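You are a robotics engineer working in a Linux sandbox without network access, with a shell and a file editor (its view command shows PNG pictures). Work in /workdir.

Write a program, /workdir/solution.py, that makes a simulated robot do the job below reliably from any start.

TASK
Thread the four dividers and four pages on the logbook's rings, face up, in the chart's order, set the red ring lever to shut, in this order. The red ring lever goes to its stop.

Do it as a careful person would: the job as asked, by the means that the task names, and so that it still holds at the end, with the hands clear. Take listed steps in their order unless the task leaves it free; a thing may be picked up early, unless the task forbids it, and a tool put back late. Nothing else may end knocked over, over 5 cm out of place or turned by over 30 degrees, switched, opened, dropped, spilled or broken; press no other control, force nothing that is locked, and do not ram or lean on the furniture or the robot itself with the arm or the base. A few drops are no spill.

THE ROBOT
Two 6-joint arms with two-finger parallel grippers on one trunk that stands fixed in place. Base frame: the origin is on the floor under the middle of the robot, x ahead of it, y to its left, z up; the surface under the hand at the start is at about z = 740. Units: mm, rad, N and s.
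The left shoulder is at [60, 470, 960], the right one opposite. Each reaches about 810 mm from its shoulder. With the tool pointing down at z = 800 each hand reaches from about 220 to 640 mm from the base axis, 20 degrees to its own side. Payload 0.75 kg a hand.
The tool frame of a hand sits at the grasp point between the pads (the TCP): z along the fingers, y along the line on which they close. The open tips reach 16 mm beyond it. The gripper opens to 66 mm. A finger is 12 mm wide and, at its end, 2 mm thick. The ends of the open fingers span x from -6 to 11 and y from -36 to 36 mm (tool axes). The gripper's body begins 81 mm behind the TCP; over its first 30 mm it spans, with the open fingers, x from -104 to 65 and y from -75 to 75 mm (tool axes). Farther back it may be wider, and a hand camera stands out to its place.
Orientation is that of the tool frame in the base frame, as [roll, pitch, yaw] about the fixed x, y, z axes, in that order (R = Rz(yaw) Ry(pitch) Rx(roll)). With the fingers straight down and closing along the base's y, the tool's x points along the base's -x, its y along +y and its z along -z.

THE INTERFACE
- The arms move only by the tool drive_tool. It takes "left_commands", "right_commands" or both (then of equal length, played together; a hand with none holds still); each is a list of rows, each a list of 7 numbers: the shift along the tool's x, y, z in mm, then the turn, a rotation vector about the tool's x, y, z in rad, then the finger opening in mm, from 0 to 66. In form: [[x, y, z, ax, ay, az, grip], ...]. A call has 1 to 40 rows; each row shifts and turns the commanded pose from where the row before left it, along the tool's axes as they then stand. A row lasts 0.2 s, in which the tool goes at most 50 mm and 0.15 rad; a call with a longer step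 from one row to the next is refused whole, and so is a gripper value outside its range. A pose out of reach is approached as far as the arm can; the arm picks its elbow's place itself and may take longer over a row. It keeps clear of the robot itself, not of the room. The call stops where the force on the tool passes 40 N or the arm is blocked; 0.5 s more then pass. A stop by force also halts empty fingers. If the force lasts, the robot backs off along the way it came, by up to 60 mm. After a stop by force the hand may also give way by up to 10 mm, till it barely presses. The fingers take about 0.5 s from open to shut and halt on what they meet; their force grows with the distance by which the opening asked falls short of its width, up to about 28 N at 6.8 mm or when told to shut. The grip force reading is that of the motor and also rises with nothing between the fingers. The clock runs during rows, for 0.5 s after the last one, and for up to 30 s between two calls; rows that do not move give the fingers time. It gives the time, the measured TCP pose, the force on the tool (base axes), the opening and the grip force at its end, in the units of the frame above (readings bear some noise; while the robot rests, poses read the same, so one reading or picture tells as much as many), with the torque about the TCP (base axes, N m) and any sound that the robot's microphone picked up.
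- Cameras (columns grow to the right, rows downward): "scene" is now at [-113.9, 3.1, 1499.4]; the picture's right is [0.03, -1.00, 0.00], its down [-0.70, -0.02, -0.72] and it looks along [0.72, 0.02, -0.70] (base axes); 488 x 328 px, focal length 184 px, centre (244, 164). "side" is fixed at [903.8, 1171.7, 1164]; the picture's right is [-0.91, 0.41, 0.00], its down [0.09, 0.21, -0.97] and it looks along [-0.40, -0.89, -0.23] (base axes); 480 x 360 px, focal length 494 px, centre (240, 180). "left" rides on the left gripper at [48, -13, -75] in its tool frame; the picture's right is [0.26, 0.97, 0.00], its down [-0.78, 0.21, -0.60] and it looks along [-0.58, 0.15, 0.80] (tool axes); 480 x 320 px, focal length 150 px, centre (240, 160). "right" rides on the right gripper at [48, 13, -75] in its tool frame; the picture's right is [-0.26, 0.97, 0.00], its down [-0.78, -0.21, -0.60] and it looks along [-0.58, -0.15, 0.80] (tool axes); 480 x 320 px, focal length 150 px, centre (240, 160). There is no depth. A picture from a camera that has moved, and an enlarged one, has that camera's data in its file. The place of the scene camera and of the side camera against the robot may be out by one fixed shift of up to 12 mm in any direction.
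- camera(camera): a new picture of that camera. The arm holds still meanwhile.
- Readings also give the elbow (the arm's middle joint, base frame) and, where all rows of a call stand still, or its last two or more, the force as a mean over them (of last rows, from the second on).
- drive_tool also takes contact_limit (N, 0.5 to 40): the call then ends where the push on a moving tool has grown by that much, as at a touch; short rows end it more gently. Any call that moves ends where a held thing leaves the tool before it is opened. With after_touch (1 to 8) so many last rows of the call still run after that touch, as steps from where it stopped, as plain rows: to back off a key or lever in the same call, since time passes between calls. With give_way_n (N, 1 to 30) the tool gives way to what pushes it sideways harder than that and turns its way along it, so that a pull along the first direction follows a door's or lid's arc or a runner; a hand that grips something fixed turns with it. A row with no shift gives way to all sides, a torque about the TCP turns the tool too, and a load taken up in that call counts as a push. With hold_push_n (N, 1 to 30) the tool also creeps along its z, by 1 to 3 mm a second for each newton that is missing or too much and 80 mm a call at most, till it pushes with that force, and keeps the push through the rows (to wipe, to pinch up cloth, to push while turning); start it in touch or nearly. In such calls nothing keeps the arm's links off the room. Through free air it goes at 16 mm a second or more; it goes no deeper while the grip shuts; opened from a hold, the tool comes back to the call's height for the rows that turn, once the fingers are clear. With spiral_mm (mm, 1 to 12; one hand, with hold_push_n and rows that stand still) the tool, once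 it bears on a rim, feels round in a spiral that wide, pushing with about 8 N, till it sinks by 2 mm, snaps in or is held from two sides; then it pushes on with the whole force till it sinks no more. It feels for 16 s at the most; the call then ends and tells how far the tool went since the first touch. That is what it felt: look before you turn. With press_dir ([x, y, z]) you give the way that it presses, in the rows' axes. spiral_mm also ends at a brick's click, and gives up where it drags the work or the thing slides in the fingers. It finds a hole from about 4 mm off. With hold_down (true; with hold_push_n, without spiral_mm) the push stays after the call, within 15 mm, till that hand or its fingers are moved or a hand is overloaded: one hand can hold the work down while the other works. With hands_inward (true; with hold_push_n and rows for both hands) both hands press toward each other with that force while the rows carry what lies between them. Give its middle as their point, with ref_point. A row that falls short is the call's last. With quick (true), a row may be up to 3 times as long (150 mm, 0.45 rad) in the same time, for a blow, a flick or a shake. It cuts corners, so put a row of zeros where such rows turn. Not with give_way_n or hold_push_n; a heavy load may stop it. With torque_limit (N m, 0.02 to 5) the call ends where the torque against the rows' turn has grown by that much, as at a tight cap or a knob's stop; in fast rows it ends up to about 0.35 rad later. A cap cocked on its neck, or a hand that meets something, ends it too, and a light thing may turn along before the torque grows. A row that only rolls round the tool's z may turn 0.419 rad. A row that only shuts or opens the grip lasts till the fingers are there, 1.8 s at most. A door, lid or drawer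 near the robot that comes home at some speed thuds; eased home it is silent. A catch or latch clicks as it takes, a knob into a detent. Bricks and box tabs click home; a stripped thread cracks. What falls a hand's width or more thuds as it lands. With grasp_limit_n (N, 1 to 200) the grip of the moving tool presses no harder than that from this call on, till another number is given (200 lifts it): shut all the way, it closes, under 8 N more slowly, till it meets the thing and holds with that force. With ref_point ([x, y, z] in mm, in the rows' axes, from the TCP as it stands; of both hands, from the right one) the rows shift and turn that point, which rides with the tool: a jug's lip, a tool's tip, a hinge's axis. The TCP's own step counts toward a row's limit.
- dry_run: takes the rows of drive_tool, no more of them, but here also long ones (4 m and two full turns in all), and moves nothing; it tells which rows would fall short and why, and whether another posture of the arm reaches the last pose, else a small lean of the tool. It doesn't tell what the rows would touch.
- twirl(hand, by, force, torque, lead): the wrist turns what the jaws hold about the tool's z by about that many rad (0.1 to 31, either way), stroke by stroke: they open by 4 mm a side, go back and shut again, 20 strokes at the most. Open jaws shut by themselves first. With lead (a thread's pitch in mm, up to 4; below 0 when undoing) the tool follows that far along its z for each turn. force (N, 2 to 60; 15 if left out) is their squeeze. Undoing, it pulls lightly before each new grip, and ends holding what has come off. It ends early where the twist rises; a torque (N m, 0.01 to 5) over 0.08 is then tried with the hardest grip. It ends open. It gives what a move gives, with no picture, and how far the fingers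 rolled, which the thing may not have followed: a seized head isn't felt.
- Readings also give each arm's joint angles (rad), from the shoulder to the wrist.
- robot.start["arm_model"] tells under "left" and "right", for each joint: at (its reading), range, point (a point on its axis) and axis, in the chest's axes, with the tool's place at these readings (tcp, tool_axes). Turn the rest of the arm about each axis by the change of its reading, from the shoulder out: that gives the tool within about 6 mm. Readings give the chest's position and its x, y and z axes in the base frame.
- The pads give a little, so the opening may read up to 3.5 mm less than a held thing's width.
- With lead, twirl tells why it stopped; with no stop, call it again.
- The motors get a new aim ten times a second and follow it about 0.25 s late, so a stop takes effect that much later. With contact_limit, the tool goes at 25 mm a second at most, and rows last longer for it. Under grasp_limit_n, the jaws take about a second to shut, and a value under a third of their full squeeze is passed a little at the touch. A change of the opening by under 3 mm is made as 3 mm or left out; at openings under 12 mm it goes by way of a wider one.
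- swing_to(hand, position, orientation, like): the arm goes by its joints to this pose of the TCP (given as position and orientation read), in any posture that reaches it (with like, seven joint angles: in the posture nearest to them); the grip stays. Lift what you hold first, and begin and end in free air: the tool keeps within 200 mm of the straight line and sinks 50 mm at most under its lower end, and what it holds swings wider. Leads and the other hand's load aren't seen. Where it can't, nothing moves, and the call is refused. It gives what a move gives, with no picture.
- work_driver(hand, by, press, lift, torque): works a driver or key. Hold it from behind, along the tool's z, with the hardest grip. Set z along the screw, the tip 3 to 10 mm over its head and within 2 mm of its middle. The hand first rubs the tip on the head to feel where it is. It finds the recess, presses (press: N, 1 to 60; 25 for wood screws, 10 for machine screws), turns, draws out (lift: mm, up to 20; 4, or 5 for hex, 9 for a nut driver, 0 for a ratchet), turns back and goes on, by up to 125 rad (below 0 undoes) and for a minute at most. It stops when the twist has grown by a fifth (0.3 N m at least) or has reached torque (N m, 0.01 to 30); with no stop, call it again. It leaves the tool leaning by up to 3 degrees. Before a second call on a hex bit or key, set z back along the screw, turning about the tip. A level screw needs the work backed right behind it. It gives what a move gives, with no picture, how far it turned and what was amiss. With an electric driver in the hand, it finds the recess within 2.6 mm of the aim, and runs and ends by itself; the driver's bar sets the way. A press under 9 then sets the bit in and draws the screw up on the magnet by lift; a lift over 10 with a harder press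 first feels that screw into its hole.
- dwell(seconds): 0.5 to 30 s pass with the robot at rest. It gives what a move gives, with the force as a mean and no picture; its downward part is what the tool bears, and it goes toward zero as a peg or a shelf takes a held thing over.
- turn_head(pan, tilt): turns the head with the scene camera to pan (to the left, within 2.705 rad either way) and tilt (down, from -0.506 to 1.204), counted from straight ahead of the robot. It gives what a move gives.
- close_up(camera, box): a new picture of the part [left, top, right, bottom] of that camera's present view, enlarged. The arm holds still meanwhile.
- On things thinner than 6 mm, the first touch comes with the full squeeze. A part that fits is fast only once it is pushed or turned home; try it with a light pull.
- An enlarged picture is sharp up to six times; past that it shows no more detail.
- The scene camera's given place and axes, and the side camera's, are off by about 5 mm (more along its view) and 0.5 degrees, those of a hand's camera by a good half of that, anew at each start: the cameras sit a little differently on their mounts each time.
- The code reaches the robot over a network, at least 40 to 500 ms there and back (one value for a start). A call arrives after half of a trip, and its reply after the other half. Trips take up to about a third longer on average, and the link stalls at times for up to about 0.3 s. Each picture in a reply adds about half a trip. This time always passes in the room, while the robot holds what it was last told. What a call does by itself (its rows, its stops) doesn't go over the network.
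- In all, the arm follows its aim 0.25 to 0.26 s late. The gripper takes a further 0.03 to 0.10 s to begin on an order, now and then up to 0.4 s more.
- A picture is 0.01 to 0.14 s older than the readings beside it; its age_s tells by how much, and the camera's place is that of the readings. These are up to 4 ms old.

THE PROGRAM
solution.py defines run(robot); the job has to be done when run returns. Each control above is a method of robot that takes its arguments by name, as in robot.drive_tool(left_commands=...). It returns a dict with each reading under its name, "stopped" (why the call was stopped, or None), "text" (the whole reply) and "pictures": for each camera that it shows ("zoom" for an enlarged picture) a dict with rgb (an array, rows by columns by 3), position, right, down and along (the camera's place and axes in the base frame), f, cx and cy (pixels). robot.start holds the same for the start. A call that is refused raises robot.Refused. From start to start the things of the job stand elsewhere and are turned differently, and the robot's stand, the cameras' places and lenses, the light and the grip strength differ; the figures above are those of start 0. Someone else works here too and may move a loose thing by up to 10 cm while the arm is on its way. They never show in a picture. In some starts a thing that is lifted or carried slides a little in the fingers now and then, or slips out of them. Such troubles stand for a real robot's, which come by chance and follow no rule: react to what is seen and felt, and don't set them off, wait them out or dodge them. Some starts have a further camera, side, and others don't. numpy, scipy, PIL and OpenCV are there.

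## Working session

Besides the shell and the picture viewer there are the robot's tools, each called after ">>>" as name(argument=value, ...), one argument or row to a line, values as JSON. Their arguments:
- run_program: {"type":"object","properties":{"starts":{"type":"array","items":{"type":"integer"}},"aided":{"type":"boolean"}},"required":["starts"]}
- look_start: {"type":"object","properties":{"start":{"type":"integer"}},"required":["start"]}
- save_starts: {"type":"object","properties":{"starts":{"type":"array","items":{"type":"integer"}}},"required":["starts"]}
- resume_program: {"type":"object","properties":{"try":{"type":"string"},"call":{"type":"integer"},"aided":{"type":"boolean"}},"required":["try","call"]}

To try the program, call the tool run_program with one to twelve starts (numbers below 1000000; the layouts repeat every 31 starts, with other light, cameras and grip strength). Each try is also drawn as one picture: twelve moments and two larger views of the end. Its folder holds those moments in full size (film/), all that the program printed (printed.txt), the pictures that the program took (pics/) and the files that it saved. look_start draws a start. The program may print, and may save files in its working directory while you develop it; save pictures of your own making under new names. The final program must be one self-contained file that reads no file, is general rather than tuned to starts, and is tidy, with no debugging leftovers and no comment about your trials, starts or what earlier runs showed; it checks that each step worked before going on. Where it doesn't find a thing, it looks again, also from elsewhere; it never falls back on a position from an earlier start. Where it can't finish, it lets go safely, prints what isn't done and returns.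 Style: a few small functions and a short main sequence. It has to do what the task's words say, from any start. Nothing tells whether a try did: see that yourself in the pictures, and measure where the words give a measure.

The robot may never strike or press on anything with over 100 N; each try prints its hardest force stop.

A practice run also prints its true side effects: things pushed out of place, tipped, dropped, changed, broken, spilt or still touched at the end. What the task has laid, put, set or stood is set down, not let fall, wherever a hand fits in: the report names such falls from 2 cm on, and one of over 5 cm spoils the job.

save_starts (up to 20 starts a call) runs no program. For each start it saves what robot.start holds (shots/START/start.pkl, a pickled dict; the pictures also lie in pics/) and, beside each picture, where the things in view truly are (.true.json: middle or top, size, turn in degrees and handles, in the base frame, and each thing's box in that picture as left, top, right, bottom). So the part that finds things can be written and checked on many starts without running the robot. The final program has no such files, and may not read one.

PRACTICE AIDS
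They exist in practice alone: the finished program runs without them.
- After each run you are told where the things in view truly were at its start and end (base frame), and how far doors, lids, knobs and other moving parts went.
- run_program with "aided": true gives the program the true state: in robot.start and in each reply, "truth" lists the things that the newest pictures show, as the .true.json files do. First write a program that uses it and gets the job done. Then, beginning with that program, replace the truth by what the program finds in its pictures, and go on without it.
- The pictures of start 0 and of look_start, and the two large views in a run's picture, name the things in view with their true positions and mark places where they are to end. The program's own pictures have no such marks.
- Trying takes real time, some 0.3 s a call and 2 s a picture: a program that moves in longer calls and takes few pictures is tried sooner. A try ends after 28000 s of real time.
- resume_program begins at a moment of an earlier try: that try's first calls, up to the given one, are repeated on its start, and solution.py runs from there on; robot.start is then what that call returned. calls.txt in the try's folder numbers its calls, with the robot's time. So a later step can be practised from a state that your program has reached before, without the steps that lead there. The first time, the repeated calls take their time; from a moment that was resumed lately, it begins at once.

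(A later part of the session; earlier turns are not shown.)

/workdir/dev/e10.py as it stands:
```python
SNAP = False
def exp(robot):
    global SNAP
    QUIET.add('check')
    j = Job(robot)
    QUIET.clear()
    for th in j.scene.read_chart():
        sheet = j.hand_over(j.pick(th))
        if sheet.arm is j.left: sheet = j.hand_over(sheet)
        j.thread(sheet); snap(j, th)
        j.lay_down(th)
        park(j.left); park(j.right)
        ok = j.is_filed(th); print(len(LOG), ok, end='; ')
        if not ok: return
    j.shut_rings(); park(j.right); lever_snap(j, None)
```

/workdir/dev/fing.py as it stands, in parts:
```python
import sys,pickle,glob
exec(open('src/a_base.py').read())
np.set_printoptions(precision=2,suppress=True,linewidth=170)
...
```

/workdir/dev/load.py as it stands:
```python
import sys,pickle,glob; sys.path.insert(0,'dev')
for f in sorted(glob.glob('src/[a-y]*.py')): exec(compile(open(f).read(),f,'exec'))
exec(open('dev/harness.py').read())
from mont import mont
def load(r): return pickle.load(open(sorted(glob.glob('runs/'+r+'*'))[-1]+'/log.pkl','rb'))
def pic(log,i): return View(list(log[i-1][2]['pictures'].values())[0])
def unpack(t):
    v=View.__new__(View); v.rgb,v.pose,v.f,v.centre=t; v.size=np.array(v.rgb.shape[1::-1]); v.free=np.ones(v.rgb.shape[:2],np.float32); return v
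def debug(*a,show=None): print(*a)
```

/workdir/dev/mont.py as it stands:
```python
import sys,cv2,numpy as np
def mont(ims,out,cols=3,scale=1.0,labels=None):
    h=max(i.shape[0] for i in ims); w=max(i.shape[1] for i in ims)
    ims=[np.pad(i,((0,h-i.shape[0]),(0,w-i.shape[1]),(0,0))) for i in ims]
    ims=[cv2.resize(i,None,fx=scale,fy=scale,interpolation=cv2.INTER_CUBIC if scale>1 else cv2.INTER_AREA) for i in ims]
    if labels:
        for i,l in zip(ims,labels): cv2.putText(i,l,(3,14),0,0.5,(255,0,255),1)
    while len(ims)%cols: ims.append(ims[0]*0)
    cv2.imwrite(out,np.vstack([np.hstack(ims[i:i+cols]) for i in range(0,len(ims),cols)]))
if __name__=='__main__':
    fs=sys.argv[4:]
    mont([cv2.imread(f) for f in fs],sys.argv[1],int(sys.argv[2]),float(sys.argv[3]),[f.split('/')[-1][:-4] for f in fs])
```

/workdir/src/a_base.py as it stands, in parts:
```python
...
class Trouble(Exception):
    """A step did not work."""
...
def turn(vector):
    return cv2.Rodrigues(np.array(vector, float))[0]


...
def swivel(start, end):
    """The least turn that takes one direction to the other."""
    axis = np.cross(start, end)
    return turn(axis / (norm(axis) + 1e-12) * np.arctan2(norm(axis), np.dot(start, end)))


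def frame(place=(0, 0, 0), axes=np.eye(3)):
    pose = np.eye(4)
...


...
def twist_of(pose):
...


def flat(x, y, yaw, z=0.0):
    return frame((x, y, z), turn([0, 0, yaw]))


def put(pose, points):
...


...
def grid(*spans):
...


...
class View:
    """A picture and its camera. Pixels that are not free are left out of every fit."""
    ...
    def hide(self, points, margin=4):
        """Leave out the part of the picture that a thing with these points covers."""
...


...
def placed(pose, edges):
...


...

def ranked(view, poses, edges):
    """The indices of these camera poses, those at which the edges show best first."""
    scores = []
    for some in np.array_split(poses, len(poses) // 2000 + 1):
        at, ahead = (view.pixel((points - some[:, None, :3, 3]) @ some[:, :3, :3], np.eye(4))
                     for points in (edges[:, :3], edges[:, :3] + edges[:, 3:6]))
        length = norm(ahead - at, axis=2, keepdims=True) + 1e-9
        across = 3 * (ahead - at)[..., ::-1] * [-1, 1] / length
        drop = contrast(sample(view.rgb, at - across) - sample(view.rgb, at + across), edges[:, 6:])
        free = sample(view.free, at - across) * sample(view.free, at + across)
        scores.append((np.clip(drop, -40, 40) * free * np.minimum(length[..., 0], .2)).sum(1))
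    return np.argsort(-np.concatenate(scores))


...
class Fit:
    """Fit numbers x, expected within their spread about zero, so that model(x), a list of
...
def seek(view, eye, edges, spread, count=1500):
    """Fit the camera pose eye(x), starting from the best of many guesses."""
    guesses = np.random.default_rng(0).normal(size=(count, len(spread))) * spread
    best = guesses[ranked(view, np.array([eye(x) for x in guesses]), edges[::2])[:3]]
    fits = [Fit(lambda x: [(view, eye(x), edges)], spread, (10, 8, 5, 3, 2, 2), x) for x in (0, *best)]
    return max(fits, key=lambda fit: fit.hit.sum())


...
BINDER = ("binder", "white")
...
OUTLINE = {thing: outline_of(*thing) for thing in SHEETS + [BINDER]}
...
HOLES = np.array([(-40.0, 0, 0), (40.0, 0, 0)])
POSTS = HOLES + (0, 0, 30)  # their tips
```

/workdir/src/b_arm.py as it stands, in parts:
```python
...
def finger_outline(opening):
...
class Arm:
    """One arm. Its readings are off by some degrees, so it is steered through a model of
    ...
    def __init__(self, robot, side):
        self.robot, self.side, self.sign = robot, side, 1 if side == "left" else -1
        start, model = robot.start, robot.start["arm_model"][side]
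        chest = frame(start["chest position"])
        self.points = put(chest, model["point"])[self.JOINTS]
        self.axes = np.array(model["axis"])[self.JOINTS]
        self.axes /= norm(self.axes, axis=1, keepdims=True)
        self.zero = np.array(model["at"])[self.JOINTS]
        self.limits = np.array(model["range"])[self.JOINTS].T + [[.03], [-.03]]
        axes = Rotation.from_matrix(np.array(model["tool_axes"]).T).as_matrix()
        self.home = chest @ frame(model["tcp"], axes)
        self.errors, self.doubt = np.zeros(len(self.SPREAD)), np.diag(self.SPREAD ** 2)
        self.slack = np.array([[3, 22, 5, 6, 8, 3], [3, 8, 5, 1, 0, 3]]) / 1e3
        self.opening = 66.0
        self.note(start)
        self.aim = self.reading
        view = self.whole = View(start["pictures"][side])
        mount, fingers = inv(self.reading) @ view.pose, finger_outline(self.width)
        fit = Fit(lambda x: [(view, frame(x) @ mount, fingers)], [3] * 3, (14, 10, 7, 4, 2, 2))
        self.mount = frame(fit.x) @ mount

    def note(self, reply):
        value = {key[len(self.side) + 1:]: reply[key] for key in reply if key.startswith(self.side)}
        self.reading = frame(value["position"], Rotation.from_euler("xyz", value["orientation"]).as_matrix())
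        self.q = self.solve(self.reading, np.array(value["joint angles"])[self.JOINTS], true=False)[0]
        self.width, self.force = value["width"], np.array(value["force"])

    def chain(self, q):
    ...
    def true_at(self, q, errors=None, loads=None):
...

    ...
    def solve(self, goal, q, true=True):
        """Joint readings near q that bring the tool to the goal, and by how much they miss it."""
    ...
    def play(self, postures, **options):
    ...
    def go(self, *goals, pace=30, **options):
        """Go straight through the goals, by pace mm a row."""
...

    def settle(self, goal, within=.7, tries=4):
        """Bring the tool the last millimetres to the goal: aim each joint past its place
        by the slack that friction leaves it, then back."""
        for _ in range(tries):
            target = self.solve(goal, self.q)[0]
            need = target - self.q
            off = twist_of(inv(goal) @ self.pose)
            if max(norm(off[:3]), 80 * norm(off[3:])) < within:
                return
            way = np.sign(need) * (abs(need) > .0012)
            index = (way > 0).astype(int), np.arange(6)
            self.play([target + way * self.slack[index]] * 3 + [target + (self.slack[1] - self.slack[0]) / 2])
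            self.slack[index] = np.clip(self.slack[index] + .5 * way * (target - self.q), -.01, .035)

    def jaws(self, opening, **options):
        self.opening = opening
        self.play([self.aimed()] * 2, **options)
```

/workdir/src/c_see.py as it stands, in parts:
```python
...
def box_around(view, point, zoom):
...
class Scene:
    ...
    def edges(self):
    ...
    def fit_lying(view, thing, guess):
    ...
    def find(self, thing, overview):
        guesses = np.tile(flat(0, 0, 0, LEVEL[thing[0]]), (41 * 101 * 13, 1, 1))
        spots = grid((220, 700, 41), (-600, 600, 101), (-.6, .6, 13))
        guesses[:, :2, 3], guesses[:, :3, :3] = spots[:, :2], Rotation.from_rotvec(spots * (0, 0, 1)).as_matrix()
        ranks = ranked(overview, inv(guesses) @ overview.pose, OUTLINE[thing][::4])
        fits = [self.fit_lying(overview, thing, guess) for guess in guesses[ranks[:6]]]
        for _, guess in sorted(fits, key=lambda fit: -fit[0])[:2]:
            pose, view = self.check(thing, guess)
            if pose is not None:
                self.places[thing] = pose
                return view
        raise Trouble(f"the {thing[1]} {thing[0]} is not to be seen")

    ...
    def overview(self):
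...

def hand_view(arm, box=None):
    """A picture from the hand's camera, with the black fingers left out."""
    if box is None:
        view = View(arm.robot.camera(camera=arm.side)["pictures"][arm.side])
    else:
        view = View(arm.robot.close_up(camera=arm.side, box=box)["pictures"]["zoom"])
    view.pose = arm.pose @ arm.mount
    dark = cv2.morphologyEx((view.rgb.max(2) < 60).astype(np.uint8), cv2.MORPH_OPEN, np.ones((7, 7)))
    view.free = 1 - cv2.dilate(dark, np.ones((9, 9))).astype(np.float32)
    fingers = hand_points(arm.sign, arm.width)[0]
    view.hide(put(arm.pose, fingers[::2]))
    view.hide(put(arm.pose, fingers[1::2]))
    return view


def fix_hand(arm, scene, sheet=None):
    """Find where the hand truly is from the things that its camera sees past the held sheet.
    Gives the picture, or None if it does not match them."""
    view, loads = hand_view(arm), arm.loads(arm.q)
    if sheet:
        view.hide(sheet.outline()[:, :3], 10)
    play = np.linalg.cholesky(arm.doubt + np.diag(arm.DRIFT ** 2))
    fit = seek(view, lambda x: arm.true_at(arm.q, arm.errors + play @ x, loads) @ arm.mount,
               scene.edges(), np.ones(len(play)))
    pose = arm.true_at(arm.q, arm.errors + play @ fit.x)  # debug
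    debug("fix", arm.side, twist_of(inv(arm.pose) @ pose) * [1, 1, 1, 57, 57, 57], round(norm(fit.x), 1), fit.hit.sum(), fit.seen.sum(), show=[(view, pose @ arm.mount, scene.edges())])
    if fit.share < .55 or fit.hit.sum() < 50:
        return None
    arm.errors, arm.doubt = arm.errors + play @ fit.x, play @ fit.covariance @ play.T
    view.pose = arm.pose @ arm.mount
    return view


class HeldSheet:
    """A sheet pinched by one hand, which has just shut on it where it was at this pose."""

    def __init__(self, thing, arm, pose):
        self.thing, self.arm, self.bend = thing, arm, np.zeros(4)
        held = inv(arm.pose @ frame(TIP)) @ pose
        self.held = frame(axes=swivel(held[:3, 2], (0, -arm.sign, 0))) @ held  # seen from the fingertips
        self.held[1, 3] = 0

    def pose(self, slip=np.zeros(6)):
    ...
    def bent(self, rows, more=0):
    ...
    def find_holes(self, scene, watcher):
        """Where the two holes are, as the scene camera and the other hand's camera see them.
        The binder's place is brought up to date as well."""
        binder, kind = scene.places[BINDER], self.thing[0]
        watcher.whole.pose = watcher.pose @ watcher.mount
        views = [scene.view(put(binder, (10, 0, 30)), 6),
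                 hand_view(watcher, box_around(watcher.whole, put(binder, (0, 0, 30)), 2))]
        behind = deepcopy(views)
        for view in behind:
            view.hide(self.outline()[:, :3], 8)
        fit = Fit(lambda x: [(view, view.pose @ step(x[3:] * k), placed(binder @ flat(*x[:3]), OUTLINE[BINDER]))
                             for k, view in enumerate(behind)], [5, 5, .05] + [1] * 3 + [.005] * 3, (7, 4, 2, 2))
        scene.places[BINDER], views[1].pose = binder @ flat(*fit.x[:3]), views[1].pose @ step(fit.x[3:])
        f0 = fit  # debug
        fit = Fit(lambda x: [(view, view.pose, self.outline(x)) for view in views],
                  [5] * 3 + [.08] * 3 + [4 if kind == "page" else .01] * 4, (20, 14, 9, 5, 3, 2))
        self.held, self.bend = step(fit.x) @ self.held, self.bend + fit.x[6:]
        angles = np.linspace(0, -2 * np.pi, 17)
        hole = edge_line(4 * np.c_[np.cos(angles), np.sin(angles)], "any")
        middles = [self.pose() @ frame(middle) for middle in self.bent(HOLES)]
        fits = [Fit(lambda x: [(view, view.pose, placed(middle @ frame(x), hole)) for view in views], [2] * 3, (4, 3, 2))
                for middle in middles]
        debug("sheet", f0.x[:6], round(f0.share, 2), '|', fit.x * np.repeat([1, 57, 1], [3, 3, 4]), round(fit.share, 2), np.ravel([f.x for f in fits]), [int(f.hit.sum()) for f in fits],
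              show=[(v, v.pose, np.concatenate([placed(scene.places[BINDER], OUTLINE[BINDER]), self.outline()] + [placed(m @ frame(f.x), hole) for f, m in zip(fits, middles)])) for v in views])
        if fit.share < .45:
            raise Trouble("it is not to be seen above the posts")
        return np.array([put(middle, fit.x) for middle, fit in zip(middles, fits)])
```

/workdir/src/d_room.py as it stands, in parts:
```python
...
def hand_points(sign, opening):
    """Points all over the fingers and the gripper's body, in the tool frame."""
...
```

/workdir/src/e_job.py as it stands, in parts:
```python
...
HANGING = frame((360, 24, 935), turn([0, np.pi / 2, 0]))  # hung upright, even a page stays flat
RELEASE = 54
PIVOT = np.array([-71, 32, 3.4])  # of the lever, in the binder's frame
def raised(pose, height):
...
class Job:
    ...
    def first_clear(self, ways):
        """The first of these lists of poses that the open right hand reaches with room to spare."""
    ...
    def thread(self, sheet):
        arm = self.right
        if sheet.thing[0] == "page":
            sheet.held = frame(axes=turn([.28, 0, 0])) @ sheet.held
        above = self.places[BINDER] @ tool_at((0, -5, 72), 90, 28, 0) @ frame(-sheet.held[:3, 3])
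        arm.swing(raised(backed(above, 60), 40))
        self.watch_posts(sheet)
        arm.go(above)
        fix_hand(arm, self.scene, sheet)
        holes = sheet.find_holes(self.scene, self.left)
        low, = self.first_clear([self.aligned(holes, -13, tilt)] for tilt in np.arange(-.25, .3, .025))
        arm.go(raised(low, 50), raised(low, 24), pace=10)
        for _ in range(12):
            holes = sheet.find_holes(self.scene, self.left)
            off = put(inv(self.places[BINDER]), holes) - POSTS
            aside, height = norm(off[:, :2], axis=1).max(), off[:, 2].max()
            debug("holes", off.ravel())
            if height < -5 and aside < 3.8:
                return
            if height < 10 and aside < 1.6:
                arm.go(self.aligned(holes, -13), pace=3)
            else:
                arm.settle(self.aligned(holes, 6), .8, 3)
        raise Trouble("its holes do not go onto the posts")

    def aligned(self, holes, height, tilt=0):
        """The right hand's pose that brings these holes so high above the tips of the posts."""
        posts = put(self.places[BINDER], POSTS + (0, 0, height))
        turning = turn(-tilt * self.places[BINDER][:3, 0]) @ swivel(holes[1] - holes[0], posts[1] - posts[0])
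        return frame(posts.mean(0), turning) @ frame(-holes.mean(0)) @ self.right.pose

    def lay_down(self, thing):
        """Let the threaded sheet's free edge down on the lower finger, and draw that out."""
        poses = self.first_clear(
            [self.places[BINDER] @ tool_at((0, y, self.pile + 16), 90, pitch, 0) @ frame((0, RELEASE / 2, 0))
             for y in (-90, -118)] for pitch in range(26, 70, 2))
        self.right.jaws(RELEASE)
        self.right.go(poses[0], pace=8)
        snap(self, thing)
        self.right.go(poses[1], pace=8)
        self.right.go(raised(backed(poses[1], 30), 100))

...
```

View /tmp/a.png

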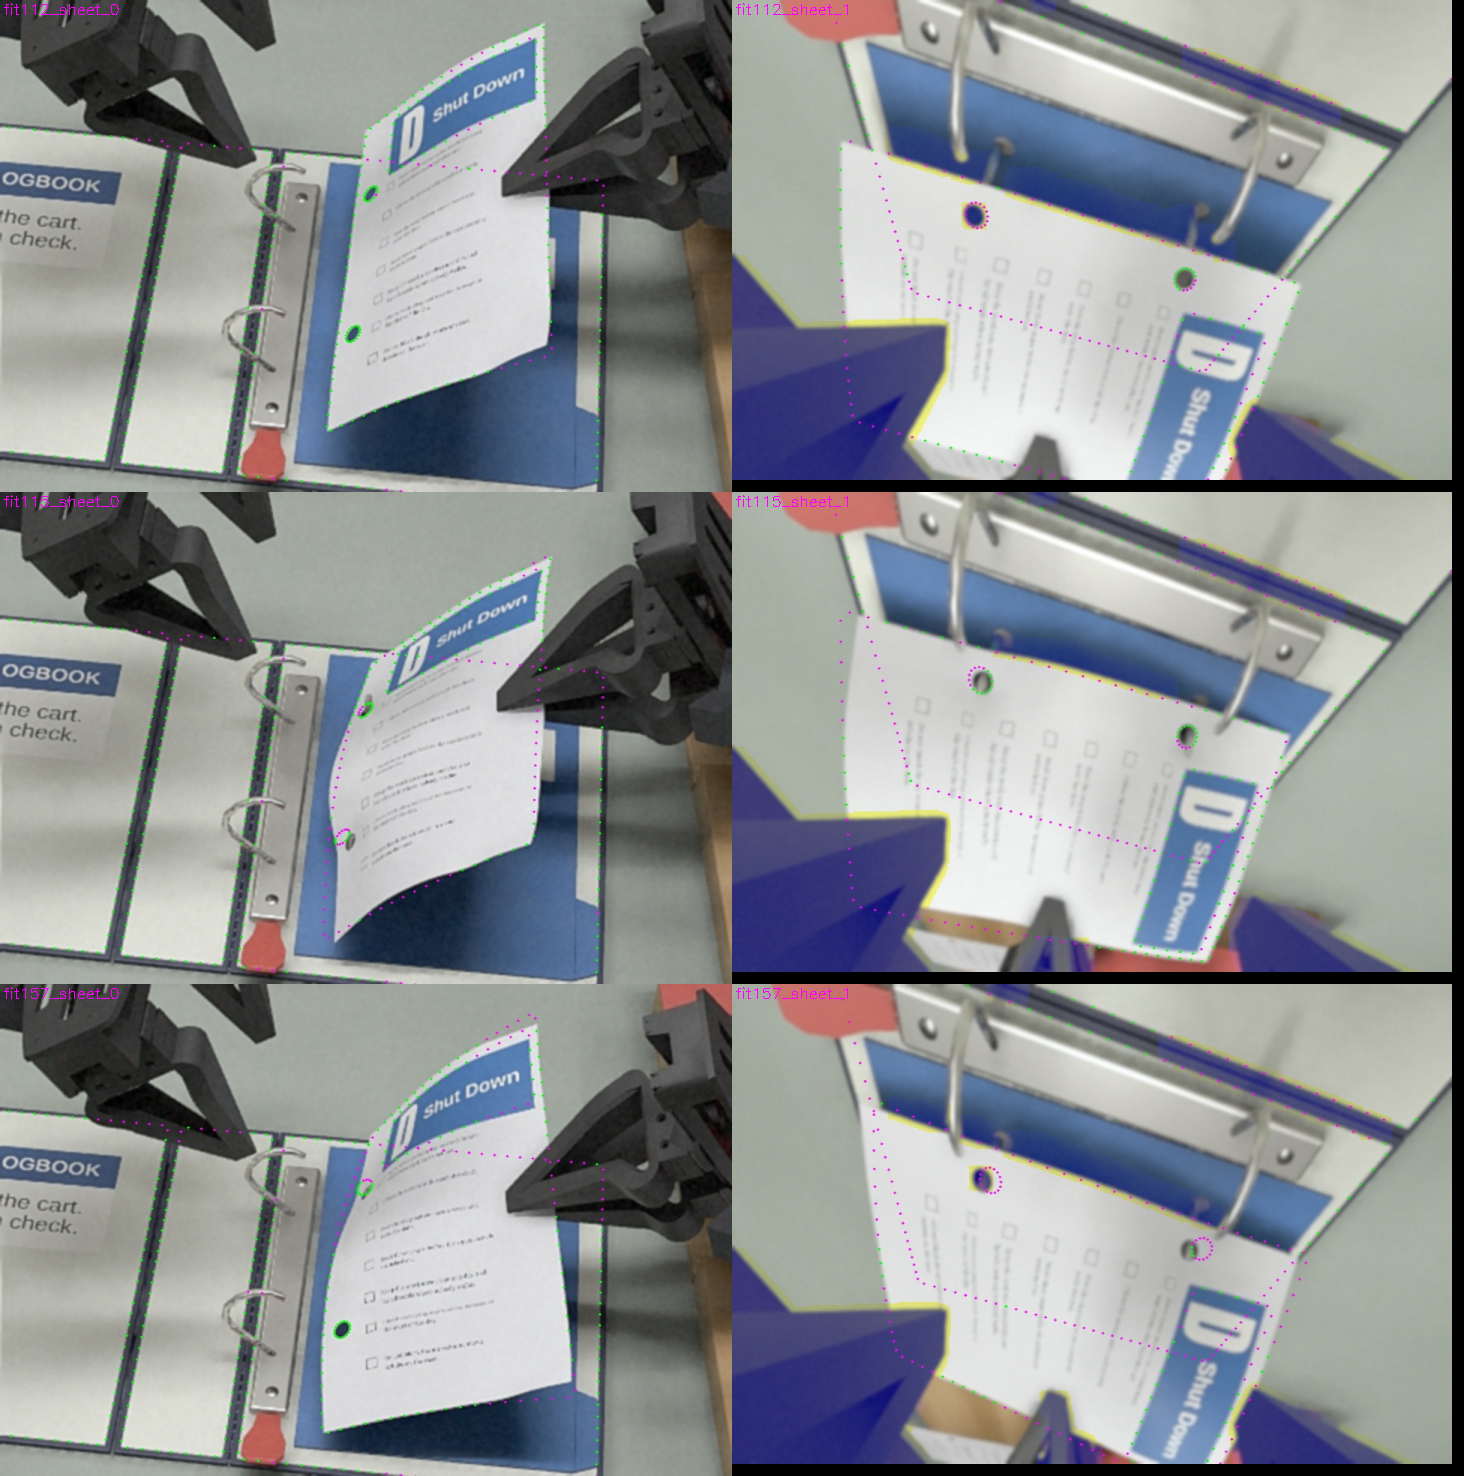

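```bash
cd /workdir && python3 - <<'EOF'
import re
a=open('src/a_base.py').read()
a=a.replace('''def ranked(view, poses, edges):
    """The indices of these camera poses, those at which the edges show best first."""''','''def showing(view, poses, edges):
    """How well the edges show at each of these camera poses."""''')
a=a.replace("return np.argsort(-np.concatenate(scores))","return np.concatenate(scores)")
a=a.replace("guesses[ranked(view, np.array([eye(x) for x in guesses]), edges[::2])[:3]]","guesses[showing(view, np.array([eye(x) for x in guesses]), edges[::2]).argsort()[-3:]]")
open('src/a_base.py','w').write(a)

b=open('src/b_arm.py').read()
i=b.index("    def settle"); k=b.index("    def jaws")
b=b[:i]+'''    def glide(self, *goals, pace=3):
        """Follow a short way closely: aim each joint ahead by the slack that friction leaves it."""
        postures, q = [], self.q
        for goal in goals:
            target = self.solve(goal, q)[0]
            way = np.sign(target - q) * (abs(target - q) > .0012)
            index = (way > 0).astype(int), np.arange(6)
            count = int(max(span(self.true_at(q), goal) / pace, abs(target - q).max() / .04)) + 1
            postures += list(np.linspace(q, target, count + 1)[1:] + way * self.slack[index])
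            q = target
        self.play(postures + postures[-1:] * 2 + [q + (self.slack[1] - self.slack[0]) / 2])
        self.slack[index] = np.clip(self.slack[index] + .5 * way * (q - self.q), -.01, .035)

    def settle(self, goal, within, tries=3):
        for _ in range(tries):
            if span(self.pose, goal) > within:
                self.glide(goal, pace=10)

'''+b[k:]
b=b.replace('''        self.reading = frame(value["position"], Rotation.from_euler("xyz", value["orientation"]).as_matrix())
        self.q = self.solve(self.reading, np.array(value["joint angles"])[self.JOINTS], true=False)[0]
        self.width, self.force = value["width"], np.array(value["force"])
''','''        self.q, self.width = np.array(value["joint angles"])[self.JOINTS], value["width"]
        self.force = np.array(value["force"])  # debug
        self.read(frame(value["position"], Rotation.from_euler("xyz", value["orientation"]).as_matrix()))

    def read(self, pose):
        self.reading, self.q = pose, self.solve(pose, self.q, true=False)[0]
''')
b=b.replace('''        mount, fingers = inv(self.reading) @ view.pose, finger_outline(self.width)
        fit = Fit(lambda x: [(view, frame(x) @ mount, fingers)], [3] * 3, (14, 10, 7, 4, 2, 2))
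        self.mount = frame(fit.x) @ mount
''','''        self.given_mount, fingers = inv(self.reading) @ view.pose, finger_outline(self.width)
        fit = Fit(lambda x: [(view, frame(x) @ self.given_mount, fingers)], [3] * 3, (14, 10, 7, 4, 2, 2))
        self.mount = frame(fit.x) @ self.given_mount
''')
open('src/b_arm.py','w').write(b)
a=open('src/a_base.py').read()
a=a.replace('''def flat(x''','''def span(first, second):
    """By how many mm two poses differ, for things the size of a sheet."""
    twist = twist_of(inv(first) @ second)
    return max(norm(twist[:3]), 80 * norm(twist[3:]))


def flat(x''')
open('src/a_base.py','w').write(a)

c=open('src/c_see.py').read()
c=c.replace('''        ranks = ranked(overview, inv(guesses) @ overview.pose, OUTLINE[thing][::4])
        fits = [self.fit_lying(overview, thing, guess) for guess in guesses[ranks[:6]]]''','''        best = showing(overview, inv(guesses) @ overview.pose, OUTLINE[thing][::4]).argsort()[-6:]
        fits = [self.fit_lying(overview, thing, guess) for guess in guesses[best]]''')
i=c.index("def hand_view"); k=c.index("def fix_hand")
c=c[:i]+'''def hand_view(arm, point=None):
    """A picture from the hand's camera with its fingers left out, enlarged about the point if given."""
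    if point is None:
        view = View(arm.robot.camera(camera=arm.side)["pictures"][arm.side])
    else:
        arm.whole.pose = arm.pose @ arm.mount
        view = View(arm.robot.close_up(camera=arm.side, box=box_around(arm.whole, point, 2))["pictures"]["zoom"])
    arm.read(view.pose @ inv(arm.given_mount))
    view.pose = arm.pose @ arm.mount
    fingers = put(arm.pose, hand_points(arm.sign, arm.width)[0])
    view.hide(fingers[::2])
    view.hide(fingers[1::2])
    return view


'''+c[k:]
c=c.replace('''    if sheet:
        view.hide''','''    dark = cv2.morphologyEx((view.rgb.max(2) < 60).astype(np.uint8), cv2.MORPH_OPEN, np.ones((7, 7)))
    view.free[cv2.dilate(dark, np.ones((9, 9))) > 0] = 0
    if sheet:
        view.hide''')
c=c.replace('''        watcher.whole.pose = watcher.pose @ watcher.mount
        views = [scene.view(put(binder, (10, 0, 30)), 6),
                 hand_view(watcher, box_around(watcher.whole, put(binder, (0, 0, 30)), 2))]
''','''        views = [scene.view(put(binder, (10, 0, 30)), 6), hand_view(watcher, put(binder, (0, 15, 25)))]
''')
c=c.replace('''np.sin(angles)], "any")
        middles = [self.pose() @ frame(middle) for middle in self.bent(HOLES)]
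        fits = [Fit(lambda x: [(view, view.pose, placed(middle @ frame(x), hole)) for view in views], [2] * 3, (4, 3, 2))
                for middle in middles]
''','''np.sin(angles)], "white" if kind == "page" else self.thing[1])
        middles = [self.pose() @ frame(middle) for middle in self.bent(HOLES)]
        fits = [fit_hole(views, middle, hole) for middle in middles]
''')
c=c.replace('''class HeldSheet:''','''def fit_hole(views, middle, rim):
    shifts = grid(*[(-6, 6, 9)] * 3)
    poses = inv([middle @ frame(shift) for shift in shifts])
    start = shifts[sum(showing(view, poses @ view.pose, rim) for view in views).argmax()]
    return Fit(lambda x: [(view, view.pose, placed(middle @ frame(x), rim)) for view in views], [4] * 3, (3, 2, 2), start)


class HeldSheet:''')
open('src/c_see.py','w').write(c)

e=open('src/e_job.py').read()
e=e.replace("RELEASE = 54","""RELEASE = 30
# The holes' way onto the posts, as (to the left, up) from their tips. A page is hooked on
# and drawn back a little, because it would buckle if it were pushed.
STROKE = {"divider": [(0, 6), (0, -13)], "page": [(6, 3), (-4, -7), (-5, -16)]}""")
a=e.index("        holes = sheet.find_holes(self.scene, self.left)\n        low,"); b=e.index("    def lay_down")
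e=e[:a]+'''        holes = sheet.find_holes(self.scene, self.left)
        first, *stroke = STROKE[sheet.thing[0]]
        low, = self.first_clear([self.aligned(holes, stroke[-1], tilt)] for tilt in np.arange(-.25, .3, .025))
        above = frame(self.places[BINDER][:3, 1:3] @ np.subtract(first, stroke[-1])) @ raised(low, 12)
        arm.go(raised(above, 20), pace=10)
        for _ in range(4):
            arm.glide(above, pace=5)
            for _ in range(6):
                holes = sheet.find_holes(self.scene, self.left)
                debug("holes", self.from_posts(holes).ravel())
                if (abs(self.from_posts(holes) - (0, *first)) < (1.3, 1.3, 2)).all():
                    break
                arm.settle(self.aligned(holes, first), .8)
            arm.glide(*[self.aligned(holes, spot) for spot in stroke])
            off = self.from_posts(sheet.find_holes(self.scene, self.left))
            debug("HOLES", off.ravel())
            if off[:, 2].max() < -5 and abs(off[:, :2]).max() < 3.8:
                return
        raise Trouble("its holes do not go onto the posts")

    def from_posts(self, holes):
        return put(inv(self.places[BINDER]), holes) - POSTS

    def aligned(self, holes, spot, tilt=0):
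        """The right hand's pose that brings these holes to a spot of the stroke."""
        posts = put(self.places[BINDER], POSTS + (0, *spot))
        turning = turn(-tilt * self.places[BINDER][:3, 0]) @ swivel(holes[1] - holes[0], posts[1] - posts[0])
        return frame(posts.mean(0), turning) @ frame(-holes.mean(0)) @ self.right.pose

'''+e[b:]
e=e.replace('''            for _ in range(6):
                holes = sheet.find_holes(self.scene, self.left)
                debug("holes", self.from_posts(holes).ravel())
                if (abs(self.from_posts(holes) - (0, *first)) < (1.3, 1.3, 2)).all():
                    break
                arm.settle(self.aligned(holes, first), .8)
''','''            holes = sheet.find_holes(self.scene, self.left)
            for _ in range(5):
                arm.settle(self.aligned(holes, first), .8)
                holes = sheet.find_holes(self.scene, self.left)
                debug("holes", self.from_posts(holes).ravel())
                if (abs(self.from_posts(holes) - (0, *first)) < (1.3, 1.3, 2)).all():
                    break
''')
open('src/e_job.py','w').write(e)
EOF
python3 - <<'EOF'
import os; os.chdir('/workdir')
exec(open('dev/load.py').read())
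s,log=load('017')
class R: start=s
L=Arm(R,'left')
for i in (103,104,111,112,114,115):
    r=log[i-1][2]
    if 'left_position' in r: L.note(r); print(i,'note',L.q*1000)
    elif log[i-1][1].get('camera')=='left':
        v=pic(log,i); L.read(v.pose@inv(L.given_mount)); print(i,'pic ',L.q*1000, r.keys())
EOF
dev/mk.sh dev/e10.py
```

```text
104 pic  [  666.3   858.8   948.1   610.3  1094.5 -1184.3] dict_keys(['stopped', 'text', '2.00 times; it has an f, cx and cy of its own', 'truth', 'pictures'])
112 pic  [  666.8   861.7   943.5   609.8  1093.8 -1184.4] dict_keys(['stopped', 'text', '2.00 times; it has an f, cx and cy of its own', 'truth', 'pictures'])
115 pic  [  667.3   862.6   942.2   609.4  1093.7 -1183.6] dict_keys(['stopped', 'text', '2.00 times; it has an f, cx and cy of its own', 'truth', 'pictures'])
```

>>> run_program(
  starts=[1,2,3,4],
  aided=true,
)

```text
start 1: the program ran to its end; ended at 284 s after 190 calls; force stops 0; side effects: none; picture: runs/018_start1/film.png
truly, at the start (base frame, mm): blue divider middle [564.0, 289.0, 786.0], turned -91.0 degrees; shut down page middle [380.0, -254.0, 762.0], its own corners [[294.0, -204.0, 761.0], [294.0, -312.0, 762.0], [465.0, -312.0, 762.0], [465.0, -204.0, 762.0]], 100% lying open; green divider middle [547.0, -414.0, 786.0], turned -90.0 degrees; cameras page middle [380.0, 436.0, 762.0], its own corners [[295.0, 486.0, 761.0], [295.0, 378.0, 761.0], [466.0, 378.0, 762.0], [466.0, 486.0, 762.0]], 100% lying open; yellow divider middle [547.0, 438.0, 786.0], turned -87.0 degrees; batteries page middle [380.0, -388.0, 762.0], its own corners [[294.0, -338.0, 761.0], [294.0, -446.0, 761.0], [465.0, -446.0, 762.0], [465.0, -338.0, 762.0]], 100% lying open; red divider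 middle [568.0, -250.0, 786.0], turned -90.0 degrees; start up page middle [380.0, 302.0, 762.0], its own corners [[295.0, 352.0, 761.0], [295.0, 244.0, 761.0], [466.0, 244.0, 762.0], [466.0, 352.0, 762.0]], 100% lying open; logbook binder middle [458.0, -73.0, 756.0], turned -97.0 degrees; red ring lever middle [380.0, 1.0, 751.0], turned to 45.0 degrees (shut 0.0, open 45.0); logbook ring bow middle [467.0, 4.0, 774.0], turned to 45.0 degrees (shut 0.0, open 45.0); logbook spine middle [470.0, 30.0, 741.0], turned to -0.0 degrees (shut 90.0, open 0.0); logbook front cover middle [482.0, 131.0, 741.0], turned to -0.0 degrees (shut 90.0, open 0.0)
truly, at the end (base frame, mm): blue divider middle [455.0, -84.0, 744.0], turned -98.0 degrees; shut down page middle [454.0, -81.0, 745.0], its own corners [[378.0, -18.0, 745.0], [361.0, -125.0, 745.0], [530.0, -151.0, 745.0], [547.0, -44.0, 745.0]], 100% lying open; green divider middle [456.0, -85.0, 746.0], turned -98.0 degrees; cameras page middle [380.0, 436.0, 762.0], its own corners [[295.0, 486.0, 761.0], [295.0, 378.0, 761.0], [466.0, 378.0, 762.0], [466.0, 486.0, 762.0]], 100% lying open; yellow divider middle [547.0, 438.0, 786.0], turned -87.0 degrees; batteries page middle [380.0, -388.0, 762.0], its own corners [[294.0, -338.0, 761.0], [294.0, -446.0, 761.0], [465.0, -446.0, 762.0], [465.0, -338.0, 762.0]], 100% lying open; red divider middle [568.0, -250.0, 786.0], turned -90.0 degrees; start up page middle [380.0, 302.0, 762.0], its own corners [[295.0, 352.0, 761.0], [295.0, 244.0, 761.0], [466.0, 244.0, 762.0], [466.0, 352.0, 762.0]], 100% lying open; logbook binder middle [458.0, -73.0, 756.0], turned -97.0 degrees; red ring lever middle [379.0, 1.0, 751.0], turned to 45.0 degrees (shut 0.0, open 45.0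); logbook front cover middle [482.0, 131.0, 741.0], turned to -0.0 degrees (shut 90.0, open 0.0)
truly, parts that move: red ring lever turns from 0 (shut) to 45 (open) degrees: 45 at the start, 45 to 45 on the way, 45 at the end; logbook ring bow turns from 0 (shut) to 45 (open) degrees: 45 at the start, 45 to 45 on the way, 45 at the end; logbook spine turns from 90 (shut) to 0 (open) degrees: -0 at the start, -0 to -0 on the way, -0 at the end; logbook front cover turns from 90 (shut) to 0 (open) degrees: -0 at the start, -0 to -0 on the way, -0 at the end; hole punch lever turns from 0 (shut) to 16 (open) degrees: -0 at the start, -0 to -0 on the way, -0 at the end
65 True; 123 True; 185 True; 190 TROUBLE it is not where it was seen pick

start 2: the program ran to its end; ended at 98 s after 57 calls; force stops 0; side effects: log divider is still touched; picture: runs/018_start2/film.png
truly, at the start (base frame, mm): blue divider middle [564.0, 279.0, 786.0], turned -93.0 degrees; shut down page middle [380.0, -254.0, 762.0], its own corners [[294.0, -204.0, 761.0], [294.0, -312.0, 762.0], [465.0, -312.0, 762.0], [465.0, -204.0, 762.0]], 100% lying open; green divider middle [549.0, -412.0, 786.0], turned -92.0 degrees; cameras page middle [380.0, 436.0, 762.0], its own corners [[295.0, 486.0, 761.0], [295.0, 378.0, 761.0], [466.0, 378.0, 762.0], [466.0, 486.0, 762.0]], 100% lying open; yellow divider middle [566.0, 442.0, 786.0], turned -94.0 degrees; batteries page middle [380.0, -388.0, 762.0], its own corners [[294.0, -338.0, 761.0], [294.0, -446.0, 761.0], [465.0, -446.0, 762.0], [465.0, -338.0, 762.0]], 100% lying open; red divider middle [560.0, -251.0, 786.0], turned -90.0 degrees; start up page middle [380.0, 302.0, 762.0], its own corners [[295.0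, 352.0, 761.0], [295.0, 244.0, 761.0], [466.0, 244.0, 762.0], [466.0, 352.0, 762.0]], 100% lying open; logbook binder middle [459.0, -68.0, 756.0], turned -94.0 degrees; red ring lever middle [377.0, 1.0, 751.0], turned to 45.0 degrees (shut 0.0, open 45.0); logbook front cover middle [472.0, 137.0, 741.0], turned to -0.0 degrees (shut 90.0, open 0.0); logbook ring bow middle [464.0, 9.0, 774.0], turned to 45.0 degrees (shut 0.0, open 45.0); logbook spine middle [466.0, 35.0, 741.0], turned to -0.0 degrees (shut 90.0, open 0.0)
truly, at the end (base frame, mm): blue divider middle [459.0, -72.0, 784.0], turned -94.0 degrees; shut down page middle [380.0, -254.0, 762.0], its own corners [[294.0, -204.0, 761.0], [294.0, -312.0, 762.0], [465.0, -312.0, 762.0], [465.0, -204.0, 762.0]], 100% lying open; green divider middle [549.0, -412.0, 786.0], turned -92.0 degrees; cameras page middle [380.0, 436.0, 762.0], its own corners [[295.0, 486.0, 761.0], [295.0, 378.0, 761.0], [466.0, 378.0, 762.0], [466.0, 486.0, 762.0]], 100% lying open; yellow divider middle [566.0, 442.0, 786.0], turned -94.0 degrees; batteries page middle [380.0, -388.0, 762.0], its own corners [[294.0, -338.0, 761.0], [294.0, -446.0, 761.0], [465.0, -446.0, 762.0], [465.0, -338.0, 762.0]], 100% lying open; red divider middle [560.0, -251.0, 786.0], turned -90.0 degrees; start up page middle [380.0, 302.0, 762.0], its own corners [[295.0, 352.0, 761.0], [295.0, 244.0, 761.0], [466.0, 244.0, 762.0], [466.0, 352.0, 762.0]], 100% lying open; logbook binder middle [460.0, -67.0, 756.0], turned -94.0 degrees; red ring lever middle [377.0, 2.0, 751.0], turned to 45.0 degrees (shut 0.0, open 45.0); logbook ring bow middle [465.0, 9.0, 774.0], turned to 45.0 degrees (shut 0.0, open 45.0); logbook spine middle [466.0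, 35.0, 741.0], turned to -0.0 degrees (shut 90.0, open 0.0); logbook front cover middle [473.0, 137.0, 741.0], turned to -0.0 degrees (shut 90.0, open 0.0); filing chart middle [805.0, 75.0, 873.0], turned -92.0 degrees
truly, parts that move: red ring lever turns from 0 (shut) to 45 (open) degrees: 45 at the start, 45 to 45 on the way, 45 at the end; logbook front cover turns from 90 (shut) to 0 (open) degrees: -0 at the start, -0 to -0 on the way, -0 at the end; logbook ring bow turns from 0 (shut) to 45 (open) degrees: 45 at the start, 45 to 45 on the way, 45 at the end; logbook spine turns from 90 (shut) to 0 (open) degrees: -0 at the start, -0 to -0 on the way, -0 at the end; hole punch lever turns from 0 (shut) to 16 (open) degrees: -0 at the start, -0 to -0 on the way, -0 at the end
57 TROUBLE there is no room for the hand beside the binder lay_down

start 3: the program ran to its end; ended at 88 s after 71 calls; force stops 0; side effects: log divider is still touched; picture: runs/018_start3/film.png
truly, at the start (base frame, mm): blue divider middle [565.0, 286.0, 786.0], turned -91.0 degrees; shut down page middle [380.0, -254.0, 762.0], its own corners [[295.0, -204.0, 761.0], [294.0, -312.0, 762.0], [465.0, -312.0, 762.0], [465.0, -204.0, 762.0]], 100% lying open; green divider middle [558.0, -407.0, 786.0], turned -91.0 degrees; cameras page middle [380.0, 436.0, 762.0], its own corners [[295.0, 486.0, 761.0], [295.0, 378.0, 761.0], [465.0, 378.0, 762.0], [465.0, 486.0, 762.0]], 100% lying open; yellow divider middle [564.0, 455.0, 786.0], turned -87.0 degrees; batteries page middle [380.0, -388.0, 762.0], its own corners [[295.0, -338.0, 761.0], [295.0, -446.0, 761.0], [465.0, -446.0, 762.0], [465.0, -338.0, 762.0]], 100% lying open; red divider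 middle [569.0, -247.0, 786.0], turned -91.0 degrees; start up page middle [380.0, 302.0, 762.0], its own corners [[295.0, 352.0, 761.0], [295.0, 244.0, 761.0], [465.0, 244.0, 762.0], [465.0, 352.0, 762.0]], 100% lying open; logbook binder middle [510.0, -64.0, 756.0], turned -88.0 degrees; red ring lever middle [420.0, -3.0, 751.0], turned to 45.0 degrees (shut 0.0, open 45.0); logbook ring bow middle [507.0, 13.0, 774.0], turned to 45.0 degrees (shut 0.0, open 45.0); logbook spine middle [506.0, 39.0, 741.0], turned to -0.0 degrees (shut 90.0, open 0.0); logbook front cover middle [502.0, 141.0, 741.0], turned to -0.0 degrees (shut 90.0, open 0.0)
truly, at the end (base frame, mm): blue divider middle [509.0, -65.0, 787.0], turned -88.0 degrees; shut down page middle [380.0, -254.0, 762.0], its own corners [[295.0, -204.0, 761.0], [294.0, -312.0, 762.0], [465.0, -312.0, 762.0], [465.0, -204.0, 762.0]], 100% lying open; green divider middle [558.0, -407.0, 786.0], turned -91.0 degrees; cameras page middle [380.0, 436.0, 762.0], its own corners [[295.0, 486.0, 761.0], [295.0, 378.0, 761.0], [465.0, 378.0, 762.0], [465.0, 486.0, 762.0]], 100% lying open; yellow divider middle [564.0, 455.0, 786.0], turned -87.0 degrees; batteries page middle [380.0, -388.0, 762.0], its own corners [[295.0, -338.0, 761.0], [295.0, -446.0, 761.0], [465.0, -446.0, 762.0], [465.0, -338.0, 762.0]], 100% lying open; red divider middle [569.0, -247.0, 786.0], turned -91.0 degrees; start up page middle [380.0, 302.0, 762.0], its own corners [[295.0, 352.0, 761.0], [295.0, 244.0, 761.0], [465.0, 244.0, 762.0], [465.0, 352.0, 762.0]], 100% lying open; logbook binder middle [509.0, -62.0, 756.0], turned -88.0 degrees; red ring lever middle [421.0, -1.0, 751.0], turned to 45.0 degrees (shut 0.0, open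 45.0); logbook ring bow middle [507.0, 15.0, 774.0], turned to 45.0 degrees (shut 0.0, open 45.0); logbook spine middle [506.0, 41.0, 741.0], turned to -0.0 degrees (shut 90.0, open 0.0); logbook front cover middle [503.0, 143.0, 741.0], turned to -0.0 degrees (shut 90.0, open 0.0); filing chart middle [805.0, -27.0, 873.0], turned -94.0 degrees
truly, parts that move: red ring lever turns from 0 (shut) to 45 (open) degrees: 45 at the start, 45 to 45 on the way, 45 at the end; logbook ring bow turns from 0 (shut) to 45 (open) degrees: 45 at the start, 45 to 45 on the way, 45 at the end; logbook spine turns from 90 (shut) to 0 (open) degrees: -0 at the start, -0 to -0 on the way, -0 at the end; logbook front cover turns from 90 (shut) to 0 (open) degrees: -0 at the start, -0 to -0 on the way, -0 at the end; hole punch lever turns from 0 (shut) to 16 (open) degrees: -0 at the start, -0 to -0 on the way, -0 at the end
71 TROUBLE there is no room for the hand beside the binder lay_down

start 4: the program ran to its end; ended at 291 s after 210 calls; force stops 0; side effects: none; picture: runs/018_start4/film.png
truly, at the start (base frame, mm): blue divider middle [566.0, 292.0, 786.0], turned -91.0 degrees; shut down page middle [380.0, -254.0, 762.0], its own corners [[294.0, -204.0, 761.0], [294.0, -312.0, 762.0], [465.0, -312.0, 762.0], [465.0, -204.0, 762.0]], 100% lying open; green divider middle [566.0, -406.0, 786.0], turned -83.0 degrees; cameras page middle [380.0, 436.0, 762.0], its own corners [[295.0, 486.0, 761.0], [295.0, 378.0, 761.0], [466.0, 378.0, 762.0], [466.0, 486.0, 762.0]], 100% lying open; yellow divider middle [565.0, 443.0, 786.0], turned -89.0 degrees; batteries page middle [380.0, -388.0, 762.0], its own corners [[294.0, -338.0, 761.0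], [294.0, -446.0, 761.0], [465.0, -446.0, 762.0], [465.0, -338.0, 762.0]], 100% lying open; red divider middle [568.0, -250.0, 786.0], turned -90.0 degrees; start up page middle [380.0, 302.0, 762.0], its own corners [[295.0, 352.0, 761.0], [295.0, 244.0, 761.0], [466.0, 244.0, 762.0], [466.0, 352.0, 762.0]], 100% lying open; logbook binder middle [439.0, -72.0, 756.0], turned -100.0 degrees; red ring lever middle [365.0, 6.0, 751.0], turned to 45.0 degrees (shut 0.0, open 45.0); logbook ring bow middle [453.0, 3.0, 774.0], turned to 45.0 degrees (shut 0.0, open 45.0); logbook spine middle [457.0, 29.0, 741.0], turned to -0.0 degrees (shut 90.0, open 0.0); logbook front cover middle [475.0, 130.0, 741.0], turned to -0.0 degrees (shut 90.0, open 0.0)
truly, at the end (base frame, mm): blue divider middle [433.0, -82.0, 744.0], turned -102.0 degrees; shut down page middle [434.0, -78.0, 745.0], its own corners [[362.0, -11.0, 745.0], [338.0, -116.0, 745.0], [505.0, -153.0, 745.0], [529.0, -48.0, 745.0]], 100% lying open; green divider middle [433.0, -82.0, 746.0], turned -102.0 degrees; cameras page middle [380.0, 436.0, 762.0], its own corners [[295.0, 486.0, 761.0], [295.0, 378.0, 761.0], [466.0, 378.0, 762.0], [466.0, 486.0, 762.0]], 100% lying open; yellow divider middle [565.0, 443.0, 786.0], turned -89.0 degrees; batteries page middle [380.0, -388.0, 762.0], its own corners [[294.0, -338.0, 761.0], [294.0, -446.0, 761.0], [465.0, -446.0, 762.0], [465.0, -338.0, 762.0]], 100% lying open; red divider middle [568.0, -250.0, 786.0], turned -90.0 degrees; start up page middle [380.0, 302.0, 762.0], its own corners [[295.0, 352.0, 761.0], [295.0, 244.0, 761.0], [466.0, 244.0, 762.0], [466.0, 352.0, 762.0]], 100% lying open; logbook binder middle [438.0, -71.0, 756.0], turned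 -101.0 degrees; red ring lever middle [364.0, 8.0, 751.0], turned to 45.0 degrees (shut 0.0, open 45.0); logbook front cover middle [476.0, 130.0, 741.0], turned to -0.0 degrees (shut 90.0, open 0.0)
truly, parts that move: red ring lever turns from 0 (shut) to 45 (open) degrees: 45 at the start, 45 to 45 on the way, 45 at the end; logbook ring bow turns from 0 (shut) to 45 (open) degrees: 45 at the start, 45 to 45 on the way, 45 at the end; logbook spine turns from 90 (shut) to 0 (open) degrees: -0 at the start, -0 to -0 on the way, -0 at the end; logbook front cover turns from 90 (shut) to 0 (open) degrees: -0 at the start, -0 to -0 on the way, -0 at the end; hole punch lever turns from 0 (shut) to 16 (open) degrees: -0 at the start, -0 to -0 on the way, -0 at the end
64 True; 124 True; 203 True; 210 TROUBLE it is not where it was seen pick
```

```bash
cd /workdir; for r in runs/018*; do echo $r; grep -E "HOLES|lever" $r/dbg.txt | cut -c1-150; done
```

```text
runs/018_start1
57 HOLES [  0.7   0.4 -12.5  -0.5   0.4 -11.2]
115 HOLES [ -0.7  -1.  -12.3  -0.8  -0.7 -13.4]
177 HOLES [  1.6   0.5 -11.9   1.4  -0.2 -10.4]
runs/018_start2
57 HOLES [ -0.1  -0.3 -13.1   0.4   0.3 -13.7]
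runs/018_start3
71 HOLES [ -0.   -0.4 -11.4  -0.   -0.3 -11.2]
runs/018_start4
56 HOLES [ -0.4  -0.1 -11.2  -1.2   0.   -9.9]
116 HOLES [  0.9  -1.  -10.6   0.5  -0.8 -11.3]
195 HOLES [ -0.5   0.6 -12.4   0.5   0.6 -14.5]
```

```bash
cd /workdir && tail -n 5 runs/018_start1/dbg.txt runs/018_start4/dbg.txt | cut -c1-150; grep -h -E "holes|pitch" runs/018_start3/dbg.txt; grep -h -E "pitch" runs/018_start[14]/dbg.txt | tr '\n' ' '; python3 dev/mont.py /tmp/a.png 2 0.6 runs/018_start1/fit1{88,90}* runs/018_start4/fit2{08,10}*
```

```text
==> runs/018_start1/dbg.txt <==
186 check ('page', 'green') 0.98 [-0.  -0.1  0. ]
186 grip ('page', 'green') [ 0. 70. 36.  0. 26.  7. 13.]
188 fix left [-3.  -1.2  2.5  0.5  0.4 -0.1] 2.4 506 651
190 fix left [-0.3 -0.5 -0.2 -0.1  0.3 -0.2] 1.6 262 423
190 target 0.0 0.6

==> runs/018_start4/dbg.txt <==
206 check ('page', 'green') 1.0 [-0.5  0.1 -0.1]
206 grip ('page', 'green') [ 0. 70. 36.  0. 26.  7. 13.]
208 fix left [-1.5  3.4  0.9 -0.1  0.2 -0. ] 1.5 465 576
210 fix left [-1.2 -0.6 -1.  -0.1  0.1  0.1] 1.3 248 372
210 target 0.0 0.5
45 pitch 37
54 holes [-0.8 -0.9  3.9 -1.1 -1.   3. ]
59 holes [-0.9  0.6  3.5 -0.6 -0.3  2.3]
64 holes [-2.  -0.6  2.4 -2.1 -0.8  2.1]
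68 holes [0.2 0.3 6.  0.2 0.5 5.9]
45 pitch 30 57 pitch 54 103 pitch 30 115 pitch 52 166 pitch 30 177 pitch 52 45 pitch 26 56 pitch 52 105 pitch 24 116 pitch 48 166 pitch 28 195 pitch 46 
```

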